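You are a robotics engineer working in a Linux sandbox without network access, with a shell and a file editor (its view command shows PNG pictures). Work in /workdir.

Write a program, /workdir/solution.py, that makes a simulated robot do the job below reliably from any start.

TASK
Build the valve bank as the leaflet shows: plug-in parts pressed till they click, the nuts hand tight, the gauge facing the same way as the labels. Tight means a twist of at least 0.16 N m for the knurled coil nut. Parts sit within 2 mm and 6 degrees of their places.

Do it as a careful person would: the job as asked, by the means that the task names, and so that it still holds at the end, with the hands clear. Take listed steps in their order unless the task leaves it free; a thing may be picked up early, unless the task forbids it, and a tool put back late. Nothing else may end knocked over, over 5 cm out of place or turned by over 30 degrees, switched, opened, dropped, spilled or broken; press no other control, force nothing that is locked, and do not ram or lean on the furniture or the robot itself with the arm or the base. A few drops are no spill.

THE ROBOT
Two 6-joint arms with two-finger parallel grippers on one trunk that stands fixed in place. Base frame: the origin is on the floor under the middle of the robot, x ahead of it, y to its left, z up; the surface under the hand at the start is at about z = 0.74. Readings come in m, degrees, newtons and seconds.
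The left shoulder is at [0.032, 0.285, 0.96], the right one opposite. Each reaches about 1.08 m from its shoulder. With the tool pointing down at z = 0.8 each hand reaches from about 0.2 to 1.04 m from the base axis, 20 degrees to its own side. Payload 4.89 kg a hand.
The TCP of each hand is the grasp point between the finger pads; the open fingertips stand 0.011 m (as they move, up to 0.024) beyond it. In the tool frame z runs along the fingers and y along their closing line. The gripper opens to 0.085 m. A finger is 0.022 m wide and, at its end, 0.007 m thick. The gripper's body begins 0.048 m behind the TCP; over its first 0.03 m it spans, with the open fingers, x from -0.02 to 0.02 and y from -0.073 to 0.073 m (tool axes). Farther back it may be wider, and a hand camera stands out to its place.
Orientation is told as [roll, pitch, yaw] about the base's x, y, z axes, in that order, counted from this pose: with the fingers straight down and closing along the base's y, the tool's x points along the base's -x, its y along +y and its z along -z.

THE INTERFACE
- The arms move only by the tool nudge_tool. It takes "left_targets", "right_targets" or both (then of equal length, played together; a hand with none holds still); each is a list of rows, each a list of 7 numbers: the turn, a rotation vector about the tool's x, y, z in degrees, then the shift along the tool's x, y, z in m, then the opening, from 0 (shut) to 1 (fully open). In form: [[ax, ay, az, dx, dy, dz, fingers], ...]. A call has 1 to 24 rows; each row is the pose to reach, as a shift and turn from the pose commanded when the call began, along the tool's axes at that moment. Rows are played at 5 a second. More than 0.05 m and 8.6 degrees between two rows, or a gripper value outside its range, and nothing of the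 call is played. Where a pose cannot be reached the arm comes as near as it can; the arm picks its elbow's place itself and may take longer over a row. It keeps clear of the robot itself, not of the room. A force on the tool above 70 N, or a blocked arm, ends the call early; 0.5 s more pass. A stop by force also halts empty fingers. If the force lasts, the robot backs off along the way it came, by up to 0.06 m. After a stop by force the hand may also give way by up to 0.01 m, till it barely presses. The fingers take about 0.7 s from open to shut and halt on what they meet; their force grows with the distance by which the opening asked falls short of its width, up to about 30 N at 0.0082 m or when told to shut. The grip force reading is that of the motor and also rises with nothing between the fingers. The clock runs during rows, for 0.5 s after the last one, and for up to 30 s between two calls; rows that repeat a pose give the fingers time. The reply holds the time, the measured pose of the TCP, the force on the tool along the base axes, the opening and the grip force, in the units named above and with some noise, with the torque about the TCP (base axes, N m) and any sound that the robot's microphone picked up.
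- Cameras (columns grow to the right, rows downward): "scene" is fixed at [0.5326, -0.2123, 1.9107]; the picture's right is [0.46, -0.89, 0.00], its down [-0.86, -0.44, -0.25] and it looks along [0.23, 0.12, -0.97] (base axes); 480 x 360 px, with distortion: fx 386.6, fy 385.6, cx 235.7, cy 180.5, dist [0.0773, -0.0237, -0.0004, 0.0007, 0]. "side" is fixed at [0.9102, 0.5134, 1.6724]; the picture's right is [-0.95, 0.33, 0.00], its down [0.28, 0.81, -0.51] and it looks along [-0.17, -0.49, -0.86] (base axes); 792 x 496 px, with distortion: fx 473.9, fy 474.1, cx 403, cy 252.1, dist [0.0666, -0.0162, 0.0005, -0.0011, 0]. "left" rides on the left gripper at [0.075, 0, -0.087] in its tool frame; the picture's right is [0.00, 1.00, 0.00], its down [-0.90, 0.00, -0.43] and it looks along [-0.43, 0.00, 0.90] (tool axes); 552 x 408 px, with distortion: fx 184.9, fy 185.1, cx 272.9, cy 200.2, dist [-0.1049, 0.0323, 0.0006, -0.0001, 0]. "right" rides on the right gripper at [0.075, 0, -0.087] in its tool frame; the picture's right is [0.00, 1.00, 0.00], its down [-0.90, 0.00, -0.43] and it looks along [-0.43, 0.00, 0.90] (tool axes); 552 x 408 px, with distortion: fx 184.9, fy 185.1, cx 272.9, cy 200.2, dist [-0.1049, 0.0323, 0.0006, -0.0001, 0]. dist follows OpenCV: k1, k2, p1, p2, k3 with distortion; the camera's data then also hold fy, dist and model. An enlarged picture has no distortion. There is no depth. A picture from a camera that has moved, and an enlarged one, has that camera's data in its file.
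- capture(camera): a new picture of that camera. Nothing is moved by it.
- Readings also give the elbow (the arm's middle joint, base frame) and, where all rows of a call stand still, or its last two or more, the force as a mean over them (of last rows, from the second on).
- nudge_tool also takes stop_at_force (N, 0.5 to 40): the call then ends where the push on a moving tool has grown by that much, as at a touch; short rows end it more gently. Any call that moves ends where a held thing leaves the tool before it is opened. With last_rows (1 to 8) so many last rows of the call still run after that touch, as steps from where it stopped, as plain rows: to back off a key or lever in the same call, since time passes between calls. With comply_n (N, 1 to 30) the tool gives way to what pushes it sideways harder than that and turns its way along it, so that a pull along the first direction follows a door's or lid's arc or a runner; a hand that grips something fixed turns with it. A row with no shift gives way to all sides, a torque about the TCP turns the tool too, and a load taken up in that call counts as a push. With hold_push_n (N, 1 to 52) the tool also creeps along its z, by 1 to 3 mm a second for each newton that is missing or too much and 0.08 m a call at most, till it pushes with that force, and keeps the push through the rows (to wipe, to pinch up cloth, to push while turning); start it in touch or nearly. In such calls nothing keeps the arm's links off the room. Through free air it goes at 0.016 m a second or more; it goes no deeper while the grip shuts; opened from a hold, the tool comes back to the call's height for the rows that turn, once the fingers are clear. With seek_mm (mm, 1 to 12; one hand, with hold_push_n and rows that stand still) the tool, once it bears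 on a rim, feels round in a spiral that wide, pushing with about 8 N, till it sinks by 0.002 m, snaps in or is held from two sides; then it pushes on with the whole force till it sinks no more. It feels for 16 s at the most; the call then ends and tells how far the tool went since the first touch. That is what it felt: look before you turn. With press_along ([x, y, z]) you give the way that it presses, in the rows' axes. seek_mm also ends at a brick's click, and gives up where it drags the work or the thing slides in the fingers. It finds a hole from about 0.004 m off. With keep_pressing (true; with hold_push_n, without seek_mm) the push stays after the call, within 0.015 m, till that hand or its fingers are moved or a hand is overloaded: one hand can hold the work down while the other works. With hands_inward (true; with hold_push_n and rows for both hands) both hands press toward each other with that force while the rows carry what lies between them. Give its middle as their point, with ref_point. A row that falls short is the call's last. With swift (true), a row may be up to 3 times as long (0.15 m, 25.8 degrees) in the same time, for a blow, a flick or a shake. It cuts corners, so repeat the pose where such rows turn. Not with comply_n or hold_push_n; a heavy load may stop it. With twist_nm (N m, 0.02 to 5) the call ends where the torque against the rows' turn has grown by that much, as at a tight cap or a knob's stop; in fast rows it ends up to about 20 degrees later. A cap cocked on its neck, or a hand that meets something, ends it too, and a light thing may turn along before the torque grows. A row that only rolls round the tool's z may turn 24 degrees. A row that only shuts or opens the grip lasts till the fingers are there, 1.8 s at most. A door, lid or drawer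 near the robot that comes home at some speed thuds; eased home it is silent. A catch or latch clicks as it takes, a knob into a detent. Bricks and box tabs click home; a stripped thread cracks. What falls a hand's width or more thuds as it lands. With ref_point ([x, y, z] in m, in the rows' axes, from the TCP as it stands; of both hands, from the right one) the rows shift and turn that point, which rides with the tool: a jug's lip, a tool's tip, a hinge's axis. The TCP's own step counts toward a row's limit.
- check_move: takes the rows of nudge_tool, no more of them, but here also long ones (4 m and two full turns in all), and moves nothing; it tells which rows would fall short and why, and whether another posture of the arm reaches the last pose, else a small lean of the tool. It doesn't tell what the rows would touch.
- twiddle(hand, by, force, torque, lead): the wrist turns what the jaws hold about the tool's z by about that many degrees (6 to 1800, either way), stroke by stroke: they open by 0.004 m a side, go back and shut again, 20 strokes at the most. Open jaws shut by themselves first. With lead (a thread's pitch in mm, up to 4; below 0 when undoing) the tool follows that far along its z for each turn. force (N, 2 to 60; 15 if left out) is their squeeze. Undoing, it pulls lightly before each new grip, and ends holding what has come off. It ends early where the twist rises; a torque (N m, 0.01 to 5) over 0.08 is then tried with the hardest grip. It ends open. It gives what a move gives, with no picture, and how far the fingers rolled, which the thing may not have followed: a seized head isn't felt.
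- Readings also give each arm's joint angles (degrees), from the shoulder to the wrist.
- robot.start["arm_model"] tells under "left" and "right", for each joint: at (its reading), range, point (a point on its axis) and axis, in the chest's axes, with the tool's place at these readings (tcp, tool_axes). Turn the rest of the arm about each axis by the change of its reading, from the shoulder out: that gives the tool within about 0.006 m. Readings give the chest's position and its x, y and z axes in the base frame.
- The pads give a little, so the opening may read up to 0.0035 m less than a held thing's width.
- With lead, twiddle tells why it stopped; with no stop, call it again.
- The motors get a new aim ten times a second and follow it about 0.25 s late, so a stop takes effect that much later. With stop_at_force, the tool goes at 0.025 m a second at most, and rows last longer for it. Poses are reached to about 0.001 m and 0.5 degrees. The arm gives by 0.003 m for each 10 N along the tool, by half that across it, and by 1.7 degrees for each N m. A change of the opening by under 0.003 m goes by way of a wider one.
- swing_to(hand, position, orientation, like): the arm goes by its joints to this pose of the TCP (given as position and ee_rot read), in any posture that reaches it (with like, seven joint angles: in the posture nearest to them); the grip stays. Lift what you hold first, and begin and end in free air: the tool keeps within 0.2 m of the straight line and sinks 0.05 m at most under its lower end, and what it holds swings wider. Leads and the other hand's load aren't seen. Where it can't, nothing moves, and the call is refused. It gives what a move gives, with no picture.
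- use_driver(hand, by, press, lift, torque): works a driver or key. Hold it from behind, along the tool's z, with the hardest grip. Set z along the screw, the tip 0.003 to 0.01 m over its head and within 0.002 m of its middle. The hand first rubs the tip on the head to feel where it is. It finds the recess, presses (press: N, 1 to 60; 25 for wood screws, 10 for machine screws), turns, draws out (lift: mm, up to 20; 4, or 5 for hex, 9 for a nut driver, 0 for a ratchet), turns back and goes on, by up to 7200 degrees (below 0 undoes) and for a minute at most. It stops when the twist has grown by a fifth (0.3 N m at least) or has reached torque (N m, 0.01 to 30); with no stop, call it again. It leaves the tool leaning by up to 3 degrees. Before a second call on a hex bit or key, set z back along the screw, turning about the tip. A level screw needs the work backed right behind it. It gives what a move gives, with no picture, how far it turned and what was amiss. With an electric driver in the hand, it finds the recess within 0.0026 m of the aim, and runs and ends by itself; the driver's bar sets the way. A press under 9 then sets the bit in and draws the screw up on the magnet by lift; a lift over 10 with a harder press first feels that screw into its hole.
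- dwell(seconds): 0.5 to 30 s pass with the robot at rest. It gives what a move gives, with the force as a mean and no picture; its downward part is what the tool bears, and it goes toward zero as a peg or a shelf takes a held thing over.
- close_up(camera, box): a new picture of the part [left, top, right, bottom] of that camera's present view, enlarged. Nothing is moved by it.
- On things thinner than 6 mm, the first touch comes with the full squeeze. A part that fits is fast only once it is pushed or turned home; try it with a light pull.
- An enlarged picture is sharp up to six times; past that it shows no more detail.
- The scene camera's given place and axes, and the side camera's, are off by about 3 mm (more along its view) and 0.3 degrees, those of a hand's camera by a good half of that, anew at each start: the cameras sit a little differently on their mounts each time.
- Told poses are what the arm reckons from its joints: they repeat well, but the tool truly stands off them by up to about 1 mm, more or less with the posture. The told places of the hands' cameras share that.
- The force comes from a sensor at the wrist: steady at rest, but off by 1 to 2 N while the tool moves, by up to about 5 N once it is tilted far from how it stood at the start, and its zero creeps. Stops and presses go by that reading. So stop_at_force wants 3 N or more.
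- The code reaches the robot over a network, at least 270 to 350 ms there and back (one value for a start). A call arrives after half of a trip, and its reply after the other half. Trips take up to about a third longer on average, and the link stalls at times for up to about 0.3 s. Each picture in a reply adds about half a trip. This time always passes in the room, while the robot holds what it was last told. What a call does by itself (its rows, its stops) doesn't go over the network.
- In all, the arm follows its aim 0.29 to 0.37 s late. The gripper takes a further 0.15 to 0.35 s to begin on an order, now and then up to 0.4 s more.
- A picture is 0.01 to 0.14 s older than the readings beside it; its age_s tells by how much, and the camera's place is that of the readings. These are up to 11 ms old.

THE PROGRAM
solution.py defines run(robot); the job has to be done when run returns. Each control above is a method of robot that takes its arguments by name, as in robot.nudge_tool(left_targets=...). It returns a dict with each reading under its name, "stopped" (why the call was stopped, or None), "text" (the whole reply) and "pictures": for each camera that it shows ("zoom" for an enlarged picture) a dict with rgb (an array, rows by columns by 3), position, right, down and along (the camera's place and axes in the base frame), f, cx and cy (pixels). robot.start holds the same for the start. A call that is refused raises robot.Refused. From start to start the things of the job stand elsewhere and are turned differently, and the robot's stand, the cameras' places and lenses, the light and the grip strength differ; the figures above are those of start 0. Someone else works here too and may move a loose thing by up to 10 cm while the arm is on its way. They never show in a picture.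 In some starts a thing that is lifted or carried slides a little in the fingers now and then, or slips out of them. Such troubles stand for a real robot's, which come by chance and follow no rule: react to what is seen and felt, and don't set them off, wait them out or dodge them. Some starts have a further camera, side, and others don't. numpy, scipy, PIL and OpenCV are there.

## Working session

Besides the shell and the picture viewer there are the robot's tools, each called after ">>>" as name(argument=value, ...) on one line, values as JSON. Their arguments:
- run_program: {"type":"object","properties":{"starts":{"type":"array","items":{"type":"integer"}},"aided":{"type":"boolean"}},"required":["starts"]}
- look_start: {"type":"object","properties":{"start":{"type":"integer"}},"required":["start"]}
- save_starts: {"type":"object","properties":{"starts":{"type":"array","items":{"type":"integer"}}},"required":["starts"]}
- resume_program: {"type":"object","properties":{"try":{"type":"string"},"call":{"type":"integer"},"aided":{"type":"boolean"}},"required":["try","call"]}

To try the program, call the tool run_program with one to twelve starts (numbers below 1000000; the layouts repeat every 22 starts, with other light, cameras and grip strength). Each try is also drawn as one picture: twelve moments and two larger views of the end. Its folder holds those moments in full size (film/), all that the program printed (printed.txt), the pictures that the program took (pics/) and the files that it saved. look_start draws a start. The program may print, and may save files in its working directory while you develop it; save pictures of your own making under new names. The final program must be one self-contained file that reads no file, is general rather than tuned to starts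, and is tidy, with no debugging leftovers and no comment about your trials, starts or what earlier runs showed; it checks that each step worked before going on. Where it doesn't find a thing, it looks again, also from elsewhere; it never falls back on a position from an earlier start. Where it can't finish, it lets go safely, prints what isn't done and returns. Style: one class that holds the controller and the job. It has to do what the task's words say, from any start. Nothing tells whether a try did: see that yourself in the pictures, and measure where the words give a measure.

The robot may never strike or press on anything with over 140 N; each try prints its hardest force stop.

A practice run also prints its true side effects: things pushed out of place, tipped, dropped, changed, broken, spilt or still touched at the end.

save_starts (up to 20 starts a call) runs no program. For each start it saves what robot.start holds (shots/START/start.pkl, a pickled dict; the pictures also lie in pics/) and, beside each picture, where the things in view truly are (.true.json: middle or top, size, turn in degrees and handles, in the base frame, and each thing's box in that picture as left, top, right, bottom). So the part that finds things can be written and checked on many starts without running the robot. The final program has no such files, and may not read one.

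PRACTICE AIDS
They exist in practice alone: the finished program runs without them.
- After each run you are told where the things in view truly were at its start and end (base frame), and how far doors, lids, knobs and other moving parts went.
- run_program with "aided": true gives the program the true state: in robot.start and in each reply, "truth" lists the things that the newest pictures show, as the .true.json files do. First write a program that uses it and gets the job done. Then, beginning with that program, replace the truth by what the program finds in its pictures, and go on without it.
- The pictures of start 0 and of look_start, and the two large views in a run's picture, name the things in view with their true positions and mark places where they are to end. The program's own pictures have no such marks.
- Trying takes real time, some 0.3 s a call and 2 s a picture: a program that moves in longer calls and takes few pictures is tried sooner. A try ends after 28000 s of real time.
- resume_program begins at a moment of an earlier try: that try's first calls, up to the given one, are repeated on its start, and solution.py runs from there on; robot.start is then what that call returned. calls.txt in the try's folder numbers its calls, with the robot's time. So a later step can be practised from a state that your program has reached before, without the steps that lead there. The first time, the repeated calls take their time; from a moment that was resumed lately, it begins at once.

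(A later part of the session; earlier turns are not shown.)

>>> run_program(starts=[13])

```text
start 13: the program ran to its end; ended at 1311 s after 721 calls; force stops 0; side effects: none; picture: runs/015_start13/film.png
truly, at the start (base frame, m): valve gasket middle [0.721, -0.093, 0.758], turned -96.0 degrees; valve gasket middle [0.715, -0.148, 0.758], turned -96.0 degrees; valve gasket middle [0.709, -0.204, 0.758], turned -96.0 degrees; valve gasket middle [0.703, -0.26, 0.758], turned -96.0 degrees; solenoid coil middle [0.928, 0.282, 0.755], turned 99.0 degrees; solenoid coil middle [0.871, 0.089, 0.755], turned 27.0 degrees; solenoid coil middle [0.719, 0.26, 0.755], turned 12.0 degrees; plug-in valve middle [0.858, 0.191, 0.773], turned -58.0 degrees; plug-in valve middle [0.641, -0.009, 0.773], turned 177.0 degrees; plug-in valve middle [0.774, 0.103, 0.773], turned -164.0 degrees; knurled coil nut middle [0.698, 0.073, 0.746], turned 129.0 degrees; knurled coil nut middle [0.779, 0.187, 0.746], turned 178.0 degrees; knurled coil nut middle [0.615, -0.212, 0.746], turned -100.0 degrees; blanking block middle [0.747, -0.359, 0.748], turned 145.0 degrees; manifold gauge middle [0.712, -0.481, 0.751], turned 2.0 degrees; supply coupling middle [0.688, -0.617, 0.758], turned -72.0 degrees
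truly, at the end (base frame, m): valve gasket middle [0.85, -0.257, 0.77], turned -90.0 degrees; valve gasket middle [0.849, -0.2, 0.77], turned -90.0 degrees; valve gasket middle [0.85, -0.141, 0.769], turned -90.0 degrees; valve gasket middle [0.849, -0.084, 0.77], turned -90.0 degrees; solenoid coil middle [0.974, 0.223, 0.755], turned 91.0 degrees; solenoid coil middle [0.85, -0.141, 0.812], turned 87.0 degrees; solenoid coil middle [0.85, -0.084, 0.812], turned -20.0 degrees; plug-in valve middle [0.85, -0.083, 0.804], turned -90.0 degrees; plug-in valve middle [0.85, -0.141, 0.804], turned 90.0 degrees; plug-in valve middle [0.85, -0.199, 0.804], turned 90.0 degrees; knurled coil nut middle [0.698, 0.073, 0.746], turned 129.0 degrees; knurled coil nut middle [0.779, 0.187, 0.746], turned 178.0 degrees; knurled coil nut middle [0.615, -0.212, 0.746], turned -100.0 degrees; blanking block middle [0.85, -0.257, 0.779], turned -90.0 degrees; manifold gauge middle [0.712, -0.481, 0.751], turned 2.0 degrees; supply coupling middle [0.688, -0.617, 0.758], turned -72.0 degrees
Step 11, coil: the coil doesn't go in
Step 11, coil: the coil doesn't go in
Step 11, coil: the coil doesn't go in
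Step 11, coil: the coil doesn't go in
Step 11, coil: the coil isn't where it was
Step 11, coil: the coil doesn't go in
Step 11, coil: the coil doesn't go in
Step 11, coil: the coil doesn't go in
Step 11, coil: the coil doesn't go in
Step 11, coil: the coil doesn't go in
Step 11, coil: the coil doesn't go in
Stopped: it went wrong too often
Not done: coil, nut, nut, nut, silencer, silencer, coupling, gauge
```

```bash
cd /workdir; L=runs/015_start13/log.txt; grep -v "^  #" $L | cut -c1-150 | awk 'NR>10 && NR<=36'; echo ...; grep "TAKE\|MISFIT\|SLIP\|TROUBLE" $L | cut -c1-150 | sed -n 7,34p
```

```text
LOOSE [('gasket', [715.0, -148.0, 757.0], 1.0, 0.98), ('gasket', [709.0, -204.0, 757.0], 1.0, 0.98), ('gasket', [720.0, -93.0, 757.0], 1.0, 0.94), ('b
TAKE after #32 gasket right [ 703.4 -259.7  757. ] -> [850.1 -83.2 770. ] seat tilt 0>0 w32 slack 5.0 6.0 cost 1.26 1
    fit#35 gasket 0.97 [ 703.3 -259.7  757.4] d [-0.1 -0.   0.4] [0. 0. 0.]
    fit#37 gasket 0.97 [ 703.5 -259.8  757.4] d [ 0.2 -0.   0. ] [0. 0. 0.]
    fit#39 gasket 0.97 [ 703.6 -260.   757.5] d [-0.4  0.1  0.2] [-0.1 -0.2  0.1]
    fit#42 gasket 0.69 [848.6 -82.9 795.3] d [-0.6  0.  -0. ] [-0.1 -1.7  0.1]
    fit#42 gasket 0.69 [848.6 -82.9 795.3] d [-0.  0.  0.] [-0.1 -0.   0.1]
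    fit#42 gasket 0.72 [849.1 -82.9 794.4] d [-0.1  0.  -0.8] [-0.1  9.3  0. ]
    fit#42 gasket 0.87 [849.6 -82.9 794.8] d [-3.6 -0.  -0.6] [-0.1 -0.3  0.1]
    fit#42 gasket 0.87 [849.6 -82.9 794.7] d [-3.6  0.   2.3] [ -0.1 -12.2   0.1]
    fit#42 gasket 0.87 [849.  -82.9 795.6] d [-0.2  0.  -2.8] [ -0.1 -11.4   0.1]
    fit#42 gasket 0.88 [849.4 -82.9 795. ] d [0.2 0.  2.6] [ -0.1 -11.9   0.1]
    fit#43 manifold 0.89 [ 850.2 -170.4  768.6] d [-0.1 -0.2  0.6] [-0.  -0.  -0.1]
    fit#48 manifold 0.93 [ 850.2 -170.4  768.7] d [-0.  -0.2  0.7] [-0.  -0.  -0.1]
    fit#49 gasket 1.00 [849.5 -83.6 768.4] d [-0.8 -0.1 -0.3] [-0.1 -1.3 -0.1]
MISFIT gasket 0.8 []
TAKE after #49 gasket right [ 708.9 -203.8  757. ] -> [ 850.2 -141.2  770. ] seat tilt 0>0 w32 slack 5.0 6.0 cost 1.26 1
    fit#52 gasket 0.95 [ 709.6 -204.1  757.5] d [ 0.6 -0.2  0.5] [ 0.   0.  -0.1]
    fit#54 gasket 0.97 [ 709.3 -204.1  757.4] d [-0.2 -0.1 -0. ] [ 0.  0. -0.]
    fit#56 gasket 0.94 [ 709.5 -203.8  757.7] d [-0.1  0.1  0. ] [ 0.1 -0.1 -0.1]
    fit#59 gasket 0.70 [ 850.1 -141.2  795.1] d [-0.6  0.   0.5] [ 0.1 -1.7 -0. ]
    fit#59 gasket 0.70 [ 850.  -141.2  795.2] d [-0.  -0.   0.1] [ 0.1  0.  -0. ]
    fit#59 gasket 0.73 [ 850.6 -141.2  794.3] d [-0.1  0.  -0.3] [ 0.1  9.4 -0. ]
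    fit#59 gasket 0.87 [ 850.8 -141.2  795. ] d [-3.8 -0.  -2.6] [ 0.1 -0.  -0. ]
    fit#59 gasket 0.87 [ 851.1 -141.2  794.6] d [-3.5 -0.  -0. ] [ 0.1 -0.3 -0. ]
    fit#59 gasket 0.87 [ 851.2 -141.2  794.4] d [-3.5 -0.   2.8] [  0.1 -12.3  -0. ]
...
MISFIT gasket 0.9 []
TAKE after #87 gasket right [720.5 -92.7 757. ] -> [ 850.4 -257.2  770. ] seat tilt 0>0 w32 slack 5.0 6.0 cost 1.26 1
SLIP gasket [-0.4 -0.   0.5] [-0.1 -0.4  0. ]
MISFIT gasket 0.5 []
TAKE after #107 red valve left [857.5 190.8 740. ] -> [850.1 -83.2 771. ] seat tilt 12>12 w30 slack 6.0 6.0 cost 1.38 1
SLIP red valve [-0.3 -0.   0.8] [-0.1 -0.8  0. ]
MISFIT red valve 0.5 ['snap']
TAKE after #141 blue valve right [640.8  -9.2 740. ] -> [ 850.2 -141.2  771. ] seat tilt 12>12 w30 slack 6.0 3.5 cost 1.81 1
MISFIT blue valve 0.3 ['snap']
TAKE after #176 green valve right [774.2 102.1 740. ] -> [ 850.3 -199.2  771. ] seat tilt 12>12 w30 slack 6.0 3.5 cost 1.86 1
MISFIT green valve 0.3 ['snap']
TAKE after #205 blanking block right [ 747.5 -359.3  740. ] -> [ 850.4 -257.2  771. ] seat tilt 0>0 w52 slack 6.0 5.0 cost 1.39 1
SLIP blanking block [0.4 0.1 3.6] [-0.   2.3  0. ]
MISFIT blanking block 0.3 ['snap']
TAKE after #222 coil left [719.2 259.8 740. ] -> [850.1 -83.2 797. ] seat tilt 12>12 w32 slack 6.0 6.0 cost 1.28 1
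MISFIT coil 0.2 []
TAKE after #244 coil right [871.5  88.8 740. ] -> [ 850.2 -141.2  797. ] seat tilt 20>20 w32 slack 6.0 6.0 cost 1.47 1
MISFIT coil 0.5 []
TAKE after #268 coil left [927.8 282.2 740. ] -> [ 850.3 -199.2  797. ] seat tilt 28>28 w32 slack 6.0 5.0 cost 2.10 1
TROUBLE #301 Step 11, coil: the coil doesn't go in
TAKE after #317 coil left [929.4 281.7 740. ] -> [ 850.3 -199.2  797. ] seat tilt 28>28 w32 slack 6.0 5.0 cost 2.10 1
TROUBLE #347 Step 11, coil: the coil doesn't go in
TAKE after #361 coil left [928.9 281.4 740. ] -> [ 850.3 -199.2  797. ] seat tilt 28>28 w32 slack 6.0 5.0 cost 2.10 1
TROUBLE #393 Step 11, coil: the coil doesn't go in
TAKE after #406 coil left [929.4 281.4 740. ] -> [ 850.3 -199.2  797. ] seat tilt 28>28 w32 slack 6.0 5.0 cost 2.10 1
TROUBLE #436 Step 11, coil: the coil doesn't go in
TAKE after #451 coil left [929.9 281.6 740. ] -> [ 850.3 -199.2  797. ] seat tilt 28>28 w32 slack 6.0 5.0 cost 2.10 1
TROUBLE #454 Step 11, coil: the coil isn't where it was
```

```bash
cd /workdir && ls && wc -l src/*.py hooks.py && cat mk.sh && cat src/g_job.py
```

```text
b2.py
b3.py
b6.py
b8.py
base.py
body.py
bundle.py
cams.pkl
dev.py
dev_old.py
e1.py
e2.py
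e3.py
e4.py
e5.py
e6.py
exp.py
fix.pkl
grid.py
hooks.py
lib.py
mk.sh
mont.py
old
om.py
parts.pkl
pics
pr.sh
runs
shots
solution.py
src
start0
t1.py
t2.py
t3.py
t4.py
t5.py
t6.py
t7.py
util.py
v.png
v2.png
v3.png
  197 src/a_geom.py
   47 src/b_shapes.py
   73 src/c_arm.py
   73 src/c_kinds.py
   97 src/d_view.py
  226 src/e_find.py
  260 src/f_plan.py
  561 src/g_job.py
   65 hooks.py
 1599 total
#!/bin/sh
# usage: mk.sh [extra files]  (no argument: the final program)
cat src/[a-g]_*.py "$@" > solution.py && python3 -m py_compile solution.py && rm -rf __pycache__


# ---------------------------------------------------------------- the controller and the job

PARKED = {hand: moved(DOWN, (0.45, 0.58 * side, 1.05)) for hand, side in SIDES.items()}
SURVEY = [(0.72, 0.08), (0.97, 0.08), (0.97, 0.34), (0.72, 0.34), (0.72, -0.44), (0.72, -0.18), (0.97, -0.18),
          (0.97, -0.44), (0.97, -0.66), (0.72, -0.66)]
SECOND_SURVEY = [(x, y) for y, xs in zip((0.42, 0.2, -0.04, -0.3, -0.54, -0.74), [(0.62, 0.84, 1.08), (1.08, 0.84, 0.62)] * 3)
                 for x in xs]
TIGHT, TIGHTENING_GRIP, LEAD = 0.16, 28, 1.5 * MM


class Assembler:
    """Finds the parts with the hand cameras and fits them to the manifold one by one, checking each."""

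    def __init__(self, robot):
        self.robot, self.reading, self.sounds = robot, robot.start, []
        self.hand = "right"
        self.gaps = dict.fromkeys(SIDES, FULL_GAP)
        self.lenses = {hand: robot.start["pictures"][hand] for hand in SIDES}
        self.offsets = {hand: (camera_pose(self.lenses[hand]) @ inverse(CAMERA) - self.tool(hand))[:3, 3] for hand in SIDES}
        self.mounts, self.bench = dict.fromkeys(SIDES, CAMERA), {}
        self.manifold, self.fixtures, self.area = None, [], None
        self.loose, self.done, self.load, self.suspects = [], set(), None, []

    # -------- moving

    def tool(self, hand=None):
        hand = hand or self.hand
        pose = shift(*self.reading[hand + "_position"])
        pose[:3, :3] = Rotation.from_euler("xyz", self.reading[hand + "_ee_rot"], degrees=True).as_matrix()
        return pose @ DOWN

    def sense(self, name):
        return np.array(self.reading[f"{self.hand}_{name}"])

    def call(self, control, **arguments):
        self.reading = getattr(self.robot, control)(**arguments)
        self.sounds += re.findall("snap|pop", str(self.reading.get("heard")))

    def play(self, poses, gaps=None, **options):
        """Takes the tool through the poses. Returns why it was stopped, if it was."""
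        gaps = [self.gaps[self.hand]] * len(poses) if gaps is None else gaps
        self.gaps[self.hand] = gaps[-1]
        origins = [self.tool(), *poses]
        for first in range(0, len(poses), 24):
            steps = [inverse(origins[first]) @ pose for pose in poses[first:first + 24]]
            rows = [[*rotation_between(np.eye(4), step).tolist(), *step[:3, 3].tolist(), float(np.clip(gap / FULL_GAP, 0, 1))]
                    for step, gap in zip(steps, gaps[first:])]
            self.call("nudge_tool", **{self.hand + "_targets": rows}, **options)
            if self.reading["stopped"]:
                break
        return self.reading["stopped"]

    def move(self, goal, step=ROW_SHIFT, **options):
        return self.play(straight(self.tool(), goal, step), **options)

    def settle(self, goal, within=0.6 * MM):
        for _ in range(3):
            if length((self.tool() - goal)[:3, 3]) > within or length(rotation_between(self.tool(), goal)) > 0.8:
                self.move(goal)

    def lower(self, goal, step, force=5):
        """Goes to the goal unless something is touched. Returns how far above the goal the tool ended."""
        self.move(goal, step, stop_at_force=force)
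        self.check_grip()
        return (self.tool() - goal)[2, 3]

    def relieve(self, free):
        """Backs off till the tool bears no more than the force that it bore when free."""
        excess = self.sense("wrist_force")[2] - free
        if excess > 3:
            self.move(moved(self.tool(), Z * 0.3 * MM * (excess - 1)))

    def fingers(self, gap):
        self.play([self.tool()], [gap])

    def rise(self, height=HOVER):
        """Leaves along the finger pads, then straight up."""
        start = self.tool()
        aside = moved(start, 0.02 * way_out(start))
        self.play(straight(start, aside, 0.01) + straight(aside, moved(aside, Z * max(height - 0.02, 0))))

    def travel(self, goal, gap=None):
        """Goes to the goal by a free way, with the fingers set to the gap if one is given."""
        maps, load = height_maps(self.things()), np.zeros((0, 3))
        if self.load:
            load = carry(self.load.pose, SHAPES[self.load.kind].skin)
        elif gap is not None and abs(gap - self.gaps[self.hand]) > MM:
            self.fingers(gap)
        for _ in range(3):
            start = self.tool()
            if length((start - goal)[:3, 3]) < 0.012 and length(rotation_between(start, goal)) < 8:
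                return self.settle(goal, 1.5 * MM)
            poses = route(maps, self.hand, start, goal, self.sense("finger_gap"), load)
            if poses is None:
                raise Trouble("there is no free way")
            stopped = self.play(poses)
            self.check_grip()
            if stopped:
                raise Trouble(stopped)
        raise Trouble("the arm falls short")

    def use(self, hand):
        if hand != self.hand:
            self.travel(PARKED[self.hand])
            self.hand = hand

    # -------- seeing

    def seat(self, step):
        return self.manifold @ STEPS[step][1]

    def fixed(self, steps=None):
        """The (shape, pose) of the fixtures and of the parts of these steps, by default those that are done."""
        return self.fixtures + [(SHAPES[STEPS[step][0]], self.seat(step)) for step in (self.done if steps is None else steps)]

    def things(self, but=None):
        return self.fixed() + things_of(part for part in self.loose if part is not but)

    def look(self, point, radius):
        """An enlarged picture of what lies within the radius of the point."""
        lens = self.lenses[self.hand]
        size = np.array(np.shape(lens["rgb"])[1::-1])
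        local = carry(inverse(self.tool() @ CAMERA), point)
        pixel = cv2.projectPoints(local[None], np.zeros(3), np.zeros(3), np.diag([lens["f"], lens["f"], 1.0]),
                                  np.array(lens["dist"], float))[0].ravel() + (lens["cx"], lens["cy"])
        half = np.clip(radius * lens["f"] * length(local) / local[2] ** 2 / size[1], 1 / 12, 0.49) * size
        pixel = np.clip(pixel, half, size - half)
        picture = self.robot.close_up(camera=self.hand, box=[int(edge) for edge in (*(pixel - half), *(pixel + half))])
        picture = picture["pictures"]["zoom"]
        tool = moved(camera_pose(picture) @ inverse(CAMERA), -self.offsets[self.hand])
        view = make_view(picture, tool @ self.mounts[self.hand])
        view.hand, view.tool, view.blockers = self.hand, tool, [(gripper(round(self.sense("finger_gap") / MM)), tool)]
        return view

    def locate(self, view, form, pose, spread, axes=np.eye(4), reaches=(22, 15, 10, 6, 4, 3, 2, 2)):
        """Fits a shape to a close view, minding what else is known to stand in the way."""
        middle = carry(pose, form.middle)
        held = [(SHAPES[self.load.kind], view.tool @ self.load.pose)] if self.load else []
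        near = [(other, place) for other, place in self.things() + held
                if 0.012 * (other is form) < length(carry(place, other.middle) - middle) < form.radius + other.radius + 0.08
                and not (other is form is MANIFOLD)]
        return fit([Record(**{**vars(view), "blockers": view.blockers + near})], form, pose, spread, axes, reaches)

    def look_at(self, form, pose):
        return self.look(carry(pose, form.middle), 1.2 * form.radius + 0.012)

    def measure_mount(self):
        """How the camera truly sits on the gripper, from the open finger pads, and how well they showed."""
        view = self.look(self.tool()[:3, 3], 0.05)
        view.pose, view.eye, view.blockers = CAMERA, CAMERA[:3, 3], []
        pads, share = fit([view], shape(*pad_solids(FULL_GAP), spacing=0.5), np.eye(4), (2, 2, 2, 0.15, 0.15, 0.15),
                          reaches=(14, 10, 6, 4, 3, 2, 2))
        return inverse(pads) @ CAMERA, share

    def overlook(self, place, distance=0.33):
        """A wide view of the bench around the place from above, or None where no camera gets there."""
        point = np.array([*place[:2], TABLE])
        self.use("left" if point[1] > (-0.1 if self.hand == "left" else 0.05) else "right")
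        maps = height_maps(self.things())
        for tilt in range(0, 50, 5):
            pose = turn(Y, -tilt) @ DOWN
            pose = moved(pose, point - distance * (pose @ turn(Y, -9))[:3, 2] - (pose @ CAMERA)[:3, 3])
            if reachable(self.hand, pose, 20) and route(maps, self.hand, self.tool(), pose, FULL_GAP):
                self.travel(pose, FULL_GAP)
                return self.look(point, distance / 2)
        return None

    def survey(self):
        """Calibrates the cameras and finds the fixtures and the loose parts."""
        self.use("left")
        views, mounts = [], {hand: [] for hand in SIDES}
        for place in SURVEY:
            views.append(self.overlook(place))
            mounts[self.hand].append(self.measure_mount())
        for hand in SIDES:
            best = [mount for mount, _ in sorted(mounts[hand], key=lambda found: -found[1])[:3]]
            self.mounts[hand] = min(best, key=lambda mount: sum(length((mount - other)[:3, 3]) for other in best))
            self.bench[hand] = bench_colour([view for view in views if view.hand == hand])
        for view in views:
            view.pose = view.tool @ self.mounts[view.hand]
            view.eye, view.paint = view.pose[:3, 3], paints(view, self.bench[view.hand])
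        if not self.find_fixtures(views):
            views += self.views_of(SECOND_SURVEY)
            if not self.find_fixtures(views):
                raise Trouble("the manifold or the leaflet is nowhere to be seen")
        self.loose = spot(views, self.missing(), self.fixed())
        self.area = np.array([pose[:3, 3] for _, pose in self.things()])

    def find_fixtures(self, views):
        self.manifold = find_fixture(views, MANIFOLD, TABLE + 0.028, TABLE + 0.028, range(-60, 61, 3))
        leaflet = None if self.manifold is None else find_leaflet(views, self.manifold)
        found = [(MANIFOLD, self.manifold), (LEAFLET, leaflet)] + [
            (form, find_fixture(views, form, TABLE, TABLE + level, range(-90, 90, 6)))
            for form, level in ((RACK, 0.012), (HOLDER, 0.018))]
        self.fixtures = [(form, pose) for form, pose in found if pose is not None]
        return leaflet is not None

    def views_of(self, places, distance=0.33):
        views = [view for view in (self.overlook(place, distance) for place in places) if view]
        for view in views:
            view.paint = paints(view, self.bench[view.hand])
        return views

    def missing(self):
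        """The kinds of the parts that are neither fitted nor known to lie somewhere."""
        kinds = Counter(kind for step, (kind, _) in enumerate(STEPS) if step not in self.done)
        return list((kinds - Counter(part.kind for part in self.loose)).elements())

    def search(self, places, distance=0.33):
        """Finds the loose parts around these places afresh."""
        views = self.views_of(places, distance)
        for number, (form, pose) in enumerate(self.fixtures):
            if form is RACK or form is HOLDER:
                self.fixtures[number] = form, follow_fixture(views, form, pose)
        self.loose = [part for part in self.loose if not showing(views, SHAPES[part.kind], part.pose)]
        self.loose += spot(views, self.missing(), self.things())

    def find(self, kind):
        """Looks ever more widely till a part of this kind is known."""
        around = [place[:2] + 0.11 * toward(angle)[:2] for place in self.suspects[-1:] for angle in (90, 0, -90, 180)]
        for places, distance in ((around, 0.26), (SURVEY, 0.33), (SECOND_SURVEY, 0.3)):
            if all(part.kind != kind for part in self.loose):
                self.search(places, distance)
        if all(part.kind != kind for part in self.loose):
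            raise LookupError(f"no {kind} is to be seen")

    # -------- taking and setting down

    def check_grip(self):
        if self.load and self.sense("finger_gap") < min(self.load.grip.width - 6 * MM, 0.6 * self.load.grip.width + 2 * MM):
            kind, self.load = self.load.kind, None
            self.suspects.append(self.tool()[:3, 3])
            raise Trouble(f"the {kind} has slipped out of the fingers")

    def examine(self, part):
        """Measures the part from close by. Returns its pose, or raises Trouble if it isn't there."""
        form = SHAPES[part.kind]
        view = self.look_at(form, part.pose)
        spread = (4, 4, 0.5, 0, 0, 5) if getattr(part, "level", True) else (3, 3, 3, 4, 4, 5)
        starts = [part.pose]
        if KINDS[part.kind].symmetry == 60 and part.pose[2, 2] > 0.9 and not getattr(part, "examined", False):
            starts = [part.pose @ turn(Z, yaw) for yaw in range(-30, 30, 10)]
        pose, share = max((self.locate(view, form, start, spread) for start in starts), key=lambda found: found[1])
        part.examined = True
        if share < 0.45 or share < 0.7 and length((pose - part.pose)[:3, 3]) > 3 * MM:
            raise Trouble(f"the {part.kind} isn't where it was")
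        return pose

    def take(self, move):
        """Picks up the part of a move. Returns False if it lies otherwise than planned for."""
        part, grip = move.part, move.grip
        part.pose = move.source
        self.suspects.append(part.pose[:3, 3])
        self.use(move.hand)
        self.travel(moved(part.pose @ grip.pose, HOVER * Z), grip.width + 2 * move.taking)
        planned, seen = part.pose, self.examine(part)
        if length((seen - planned)[:3, 3]) > 3 * MM or length(rotation_between(planned, seen)) > 4:
            part.pose = moved(seen, Z * (planned - seen)[2, 3] * getattr(part, "level", True))
            return False
        part.pose, goal = seen, seen @ grip.pose
        self.settle(moved(goal, HOVER * Z), 1.5 * MM)
        free = self.sense("wrist_force")[2]
        if self.lower(goal, 5 * MM, 6) > 2.5 * MM:
            raise Trouble(f"the fingers touch something on the way to the {part.kind}")
        if self.reading["stopped"]:
            self.relieve(free - 1.5)
        else:
            self.settle(goal, 0.9 * MM)
        part.pose = self.examine(part)
        pose = squared(inverse(self.tool()) @ part.pose, grip)
        if length(carry(pose @ grip.pose, np.zeros(3))) > 3 * MM:
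< truncated 36 characters >t.kind} has moved between the fingers")
        self.fingers(0)
        if not -4.5 * MM < self.sense("finger_gap") - grip.width < 2.5 * MM:
            raise Trouble(f"the fingers haven't closed on the {part.kind} as they should")
        self.loose = [other for other in self.loose if other is not part]
        self.load = Record(kind=part.kind, grip=grip, pose=pose, source=part.pose, taken_at=self.tool(), slack=move.taking)
        self.load.shown, self.load.share = self.seen_in_hand([pose])
        self.rise()
        self.check_grip()
        return True

    def seen_in_hand(self, guesses, view=None):
        form = SHAPES[self.load.kind]
        view = view or self.look_at(form, self.tool() @ guesses[0])
        pose, share = max((fit([view], form, view.tool @ guess, (1.5, 0.3, 1.5, 0.3, 3, 0.3), view.tool, (16, 11, 8, 6, 4, 3, 2, 2))
                           for guess in guesses), key=lambda found: found[1])
        return inverse(view.tool) @ pose, share

    def follow_slip(self):
        """Compares how the part shows in the fingers with how it first did, and allows for any slip."""
        load, form = self.load, SHAPES[self.load.kind]
        view = self.look_at(form, self.tool() @ load.pose)
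        shown, share = self.seen_in_hand([load.shown], view)
        if share < 0.8 * load.share:
            pivot = carry(load.pose, load.grip.centre[:3, 3])
            shown, share = self.seen_in_hand([shown] + [moved(turned(load.shown, Y * angle, pivot), (x * MM, 0, z * MM))
                                              for angle, x, z in product((-12, 0, 12), (-4, 0, 4), (-3, 0, 3, 6))], view)
        if share < 0.6 * load.share:
            raise Trouble(f"the {load.kind} has slipped far in the fingers")
        if length(carry(shown, form.hull) - carry(load.shown, form.hull)).max() > 0.7 * MM:
            load.pose, load.shown = shown @ inverse(load.shown) @ load.pose, shown

    def bring(self, pose, height):
        """Brings the held part to that height above the pose, allowing for any slip on the way."""
        self.travel(moved(pose @ inverse(self.load.pose), height * Z))
        self.follow_slip()
        maps = height_maps(self.things())
        tool = pose @ inverse(self.load.pose)
        if not reachable(self.hand, tool, 7) or not hand_clear(maps, moved(tool, 0.7 * MM * Z), self.load.grip.width, 1):
            raise Trouble(f"the {self.load.kind} has slipped so that the hand has no room")

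    def let_go(self, slack, free):
        self.relieve(free)
        gap, self.load = self.load.grip.width + 2 * slack, None
        self.fingers(gap)
        self.rise()

    def set_down(self, move):
        pose, kind = move.target.pose, self.load.kind
        self.bring(pose, HOVER)
        self.suspects.append(pose[:3, 3])
        goal, free = pose @ inverse(self.load.pose), self.sense("wrist_force")[2]
        self.settle(moved(goal, HOVER * Z), MM)
        if self.lower(moved(goal, 4 * MM * Z), 5 * MM) > 3 * MM:
            raise Trouble(f"something is in the way where the {kind} was to be set down")
        self.lower(moved(goal, -4 * MM * Z), MM, 3)
        left = self.tool() @ self.load.pose
        self.let_go(move.leaving, free)
        self.loose.append(Record(kind=kind, pose=moved(pose, (left - pose)[:3, 3] * [1, 1, 0]), level=move.target.level))

    def put_back(self):
        """Sets the held part down where it came from, as well as its pose in the fingers is known."""
        load = self.load
        goal = load.source @ inverse(load.pose)
        if not reachable(self.hand, goal) or not best_fit(height_maps(self.things()), self.hand, [goal], load.grip.width):
            goal = load.taken_at
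        self.suspects.append(load.source[:3, 3])
        self.travel(moved(goal, HOVER * Z))
        free = self.sense("wrist_force")[2]
        self.lower(moved(goal, -MM * Z), 2 * MM, 3)
        self.let_go(load.slack, free)

    # -------- fitting

    def align(self, step):
        """The manifold's pose as it shows from where the hand is now. Checks the part on which this step builds."""
        view = self.look(self.seat(step)[:3, 3] * [1, 1, 0] + Z * (self.manifold[2, 3] + 0.01), 0.075)
        manifold, share = self.locate(view, MANIFOLD, self.manifold, (1.5, 1.5, 1, 0.1, 0.1, 0.15), reaches=(9, 6, 4, 3, 2, 2))
        return manifold if share > 0.3 else self.manifold

    def enter(self, step, move):
        """Brings the held part into its hole or onto its pins. Returns the tool's pose for the seat and the free force."""
        kind, place = self.load.kind, inverse(self.manifold) @ move.target.pose
        entry = KINDS[kind].entry - (move.target.pose - self.seat(step))[2, 3]
        for attempt in range(3):
            self.bring(self.manifold @ place, entry + 0.016)
            goal = self.align(step) @ place @ inverse(self.load.pose)
            self.move(moved(goal, (entry + 3 * MM) * Z))
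            self.settle(moved(goal, (entry + 3 * MM) * Z))
            free = self.sense("wrist_force")[2]
            above = self.lower(moved(goal, -MM * Z * (kind != "gasket")), 3 * MM if kind == "coil" else 1.2 * MM, 4) - MM
            if above > entry - 1.5 * MM and attempt and kind != "gasket":
                down = (-Z @ self.tool()[:3, :3]).tolist()
                self.play([self.tool()] * 3, hold_push_n=8, seek_mm=4, press_along=down)
                above = (self.tool() - goal)[2, 3]
                goal = moved(self.tool(), -above * Z)
            if above < (entry - 1.5 * MM if KINDS[kind].clicks or kind == "nut" else 2 * MM):
                return goal, free
            self.move(moved(self.tool(), (entry + 0.016 - above) * Z))
        raise Trouble(f"the {kind} doesn't go in")

    def clicked(self):
        return self.sounds[-1:] == ["snap"]

    def press(self, goal, free):
        """Presses the held part home in small steps."""
        for _ in range(12):
            if self.clicked() or self.sense("wrist_force")[2] - free > 24 or (self.tool() - goal)[2, 3] < -2 * MM:
                return
            self.play([moved(self.tool(), -1.5 * MM * Z)] * 3)

    def press_on_top(self, step):
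        """Presses a part that stands in its place home with the fingertips."""
        kind, maps = STEPS[step][0], height_maps(self.fixed(self.done - {step}) + things_of(self.loose))
        height, gap = KINDS[kind].top
        choices = grips([X, Y], gap, height * Z, 0, LEANS[:4], aside=9)
        hand, poses, _ = easiest(maps, [[self.seat(step) @ grip.pose] for grip in choices], gap * MM)
        self.use(hand)
        self.travel(moved(poses[0], HOVER * Z), gap * MM)
        goal = self.align(step) @ inverse(self.manifold) @ poses[0]
        self.settle(moved(goal, HOVER * Z))
        self.lower(moved(goal, -2 * MM * Z), 2 * MM, 4)
        self.play([self.tool()] * 6, hold_push_n=30 if KINDS[kind].clicks else 5, press_along=(-Z @ goal[:3, :3]).tolist())
        self.rise()

    def misfit(self, step, pose, lift=0):
        """How far the part that should have this pose is off it, as seen from where the hand is. None if it isn't there."""
        form = SHAPES[STEPS[step][0]]
        pose = self.align(step) @ inverse(self.manifold) @ pose
        view = self.look_at(form, pose)
        seen, share = max((self.locate(view, form, moved(pose, height * MM * Z), (0.5, 0.5, 2, 1, 1, 2), reaches=(10, 6, 4, 3, 2, 2))
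                           for height in (0, 5)), key=lambda found: found[1])
        return length(carry(seen, form.middle) - carry(pose, form.middle)) if share > 0.35 else None

    def screw_down(self, step):
        """Turns the nut down stroke by stroke till the fingers slip on it at more than the twist asked for."""
        seat = self.seat(step)
        hand, poses, slack = widest_stroke(height_maps(self.fixed(self.done - {step}) + things_of(self.loose)), seat)
        self.use(hand)
        opened = 0.0256 + 2 * slack
        self.travel(moved(poses[0], 0.025 * Z), opened)
        correction = self.align(step) @ inverse(self.manifold)
        poses = [moved(correction @ pose, Z * (MM + LEAD * ROW_TURN / 360 * (len(poses) - number)))
                 for number, pose in enumerate(poses)]
        if self.lower(poses[0], 4 * MM) > 2 * MM:
            raise Trouble("the fingers touch something on the way to the nut")
        shut, tight = 0, 0
        for _ in range(int(3200 / ROW_TURN / (len(poses) - 1)) + 4):
            self.settle(poses[0], 0.8 * MM)
            self.fingers(shut)
            if abs(self.sense("finger_gap") - 0.0256) > 4 * MM:
                raise Trouble("the nut isn't between the fingers")
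            if not shut and self.sense("gripper_force") > TIGHTENING_GRIP + 2:
                shut = self.sense("finger_gap") - 8.2 * MM * TIGHTENING_GRIP / self.sense("gripper_force")
            self.play(poses[1:])
            twist = self.twist_about(seat)
            self.fingers(opened)
            twist -= self.twist_about(seat)
            tight = tight + 1 if twist > 0.7 * TIGHT else 0
            if tight >= 3 and twist > TIGHT or tight >= 6:
                return self.rise()
            self.play(poses[::-1][1:])
        raise Trouble("the nut doesn't get tight")

    def twist_about(self, pose):
        return (self.sense("ft_torque") + np.cross((self.tool() - pose)[:3, 3], self.sense("wrist_force")))[2]

    def install(self, step, move):
        kind, pose = self.load.kind, moved(move.target.pose, Z * (self.seat(step) - move.target.pose)[2, 3])
        self.sounds = []
        self.suspects.append(pose[:3, 3])
        goal, free = self.enter(step, move)
        if KINDS[kind].clicks:
            self.press(goal, free)
        if kind == "nut":
            self.relieve(free)
            start = self.tool()
            self.play([turned(start, -Z * angle, carry(start, self.load.pose[:3, 3])) for angle in np.arange(7.5, 91, 7.5)],
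                      hold_push_n=3, press_along=(-Z @ start[:3, :3]).tolist())
        self.let_go(move.leaving, free)
        self.done.add(step)
        try:
            self.secure(step, pose)
        except Trouble:
            self.done.discard(step)
            raise

    def secure(self, step, pose):
        """Finishes a part that has been let go at its seat and makes sure that it sits there."""
        kind = STEPS[step][0]
        if kind == "nut":
            self.screw_down(step)
        for attempt in range(3):
            off = self.misfit(step, pose)
            if off is None:
                break
            if off < (2.5 if kind == "nut" else 1.7) * MM and (self.clicked() or not KINDS[kind].clicks or attempt == 2):
                return
            if attempt < 2 and kind != "nut":
                self.press_on_top(step)
        raise Trouble(f"the {kind} doesn't sit in its place")

    # -------- the job

    def plan_for(self, part, goals, things):
        maps = height_maps(things)
        between = stopovers(part.kind, free_places(maps, self.area), self.seat(len(STEPS) - 1))
        return plan(maps, part, goals, between, {hand: self.tool(hand) for hand in SIDES})

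    def shift_aside(self, part):
        """Sets a part down where it is in no one's way and the finished bank isn't in its way."""
        places = free_places(height_maps(self.fixed(range(len(STEPS))) + things_of(self.loose)), self.area)
        goals = [stop for stop in stopovers(part.kind, places) if stop.cost < 0.2]
        move = self.plan_for(part, goals, self.things(but=part)) if goals else None
        if move and self.take(move):
            self.set_down(move)
        return move is not None

    def hemmed_in(self):
        """A loose part that the fitted parts would keep the hand from by the time of its step."""
        for part in self.loose:
            step = max(number for number, (kind, _) in enumerate(STEPS) if kind == part.kind)
            if part.kind != "gasket" and length((part.pose - self.manifold)[:2, 3]) < 0.3 and not getattr(part, "free", False):
                later = [other for other in self.loose if other is not part
                         and any(kind == other.kind for kind, _ in STEPS[step + 1:])]
                if not self.plan_for(part, seatings(part.kind, self.seat(step)), self.fixed(range(step)) + things_of(later)):
                    return part
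                part.free = True
        return None

    def advance(self, step):
        """Makes one move toward the step."""
        kind = STEPS[step][0]
        self.find(kind)
        parts = [part for part in self.loose if part.kind == kind]
        moves = [self.plan_for(part, seatings(kind, self.seat(step)), self.things(but=part)) for part in parts]
        move = min((move for move in moves if move), key=lambda move: move.cost, default=None)
        if move is None:
            others = [other for other in self.loose if 0 < length((other.pose - parts[0].pose)[:2, 3]) < 0.15]
            if not any(self.shift_aside(other) for other in sorted(others, key=lambda other: length((other.pose - parts[0].pose)[:2, 3]))):
                raise Trouble(f"the hands can't get at the {kind}")
        elif not (hemmed := self.hemmed_in()) or not self.shift_aside(hemmed):
            if hemmed:
                hemmed.free = True
            if self.take(move):
                self.install(step, move) if move.target.seat else self.set_down(move)

    def withdraw(self):
        """Frees the hand: what it holds is put back, and it leaves upward."""
        if self.load:
            self.move(moved(self.tool(), 0.02 * Z))
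            self.put_back()
        elif self.tool()[2, 3] < TABLE + 0.16:
            self.fingers(self.sense("finger_gap") + 6 * MM * (self.sense("gripper_force") > 5))
            self.rise()

    def build(self):
        troubles, shaken = Counter(), False
        while len(self.done) < len(STEPS):
            step = min(set(range(len(STEPS))) - self.done)
            try:
                if shaken:
                    self.withdraw()
                    self.search(distinct(self.suspects[-2:]))
                    shaken = False
                self.advance(step)
            except (Trouble, self.robot.Refused) as trouble:
                print(f"Step {step + 1}, {STEPS[step][0]}: {trouble}")
                troubles[step] += 1
                if troubles[step] > 10:
                    raise LookupError("it went wrong too often") from trouble
                shaken = True

    def run(self):
        try:
            self.survey()
            self.build()
        except (LookupError, Trouble, self.robot.Refused) as trouble:
            print(f"Stopped: {trouble}")
        for finish in (self.withdraw, lambda: self.travel(PARKED[self.hand])):
            with suppress(Trouble, self.robot.Refused):
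                finish()
        undone = [kind for step, (kind, _) in enumerate(STEPS) if step not in self.done]
        print("Not done: " + ", ".join(undone) if undone else "The valve bank is built.")


def run(robot):
    Assembler(robot).run()
```

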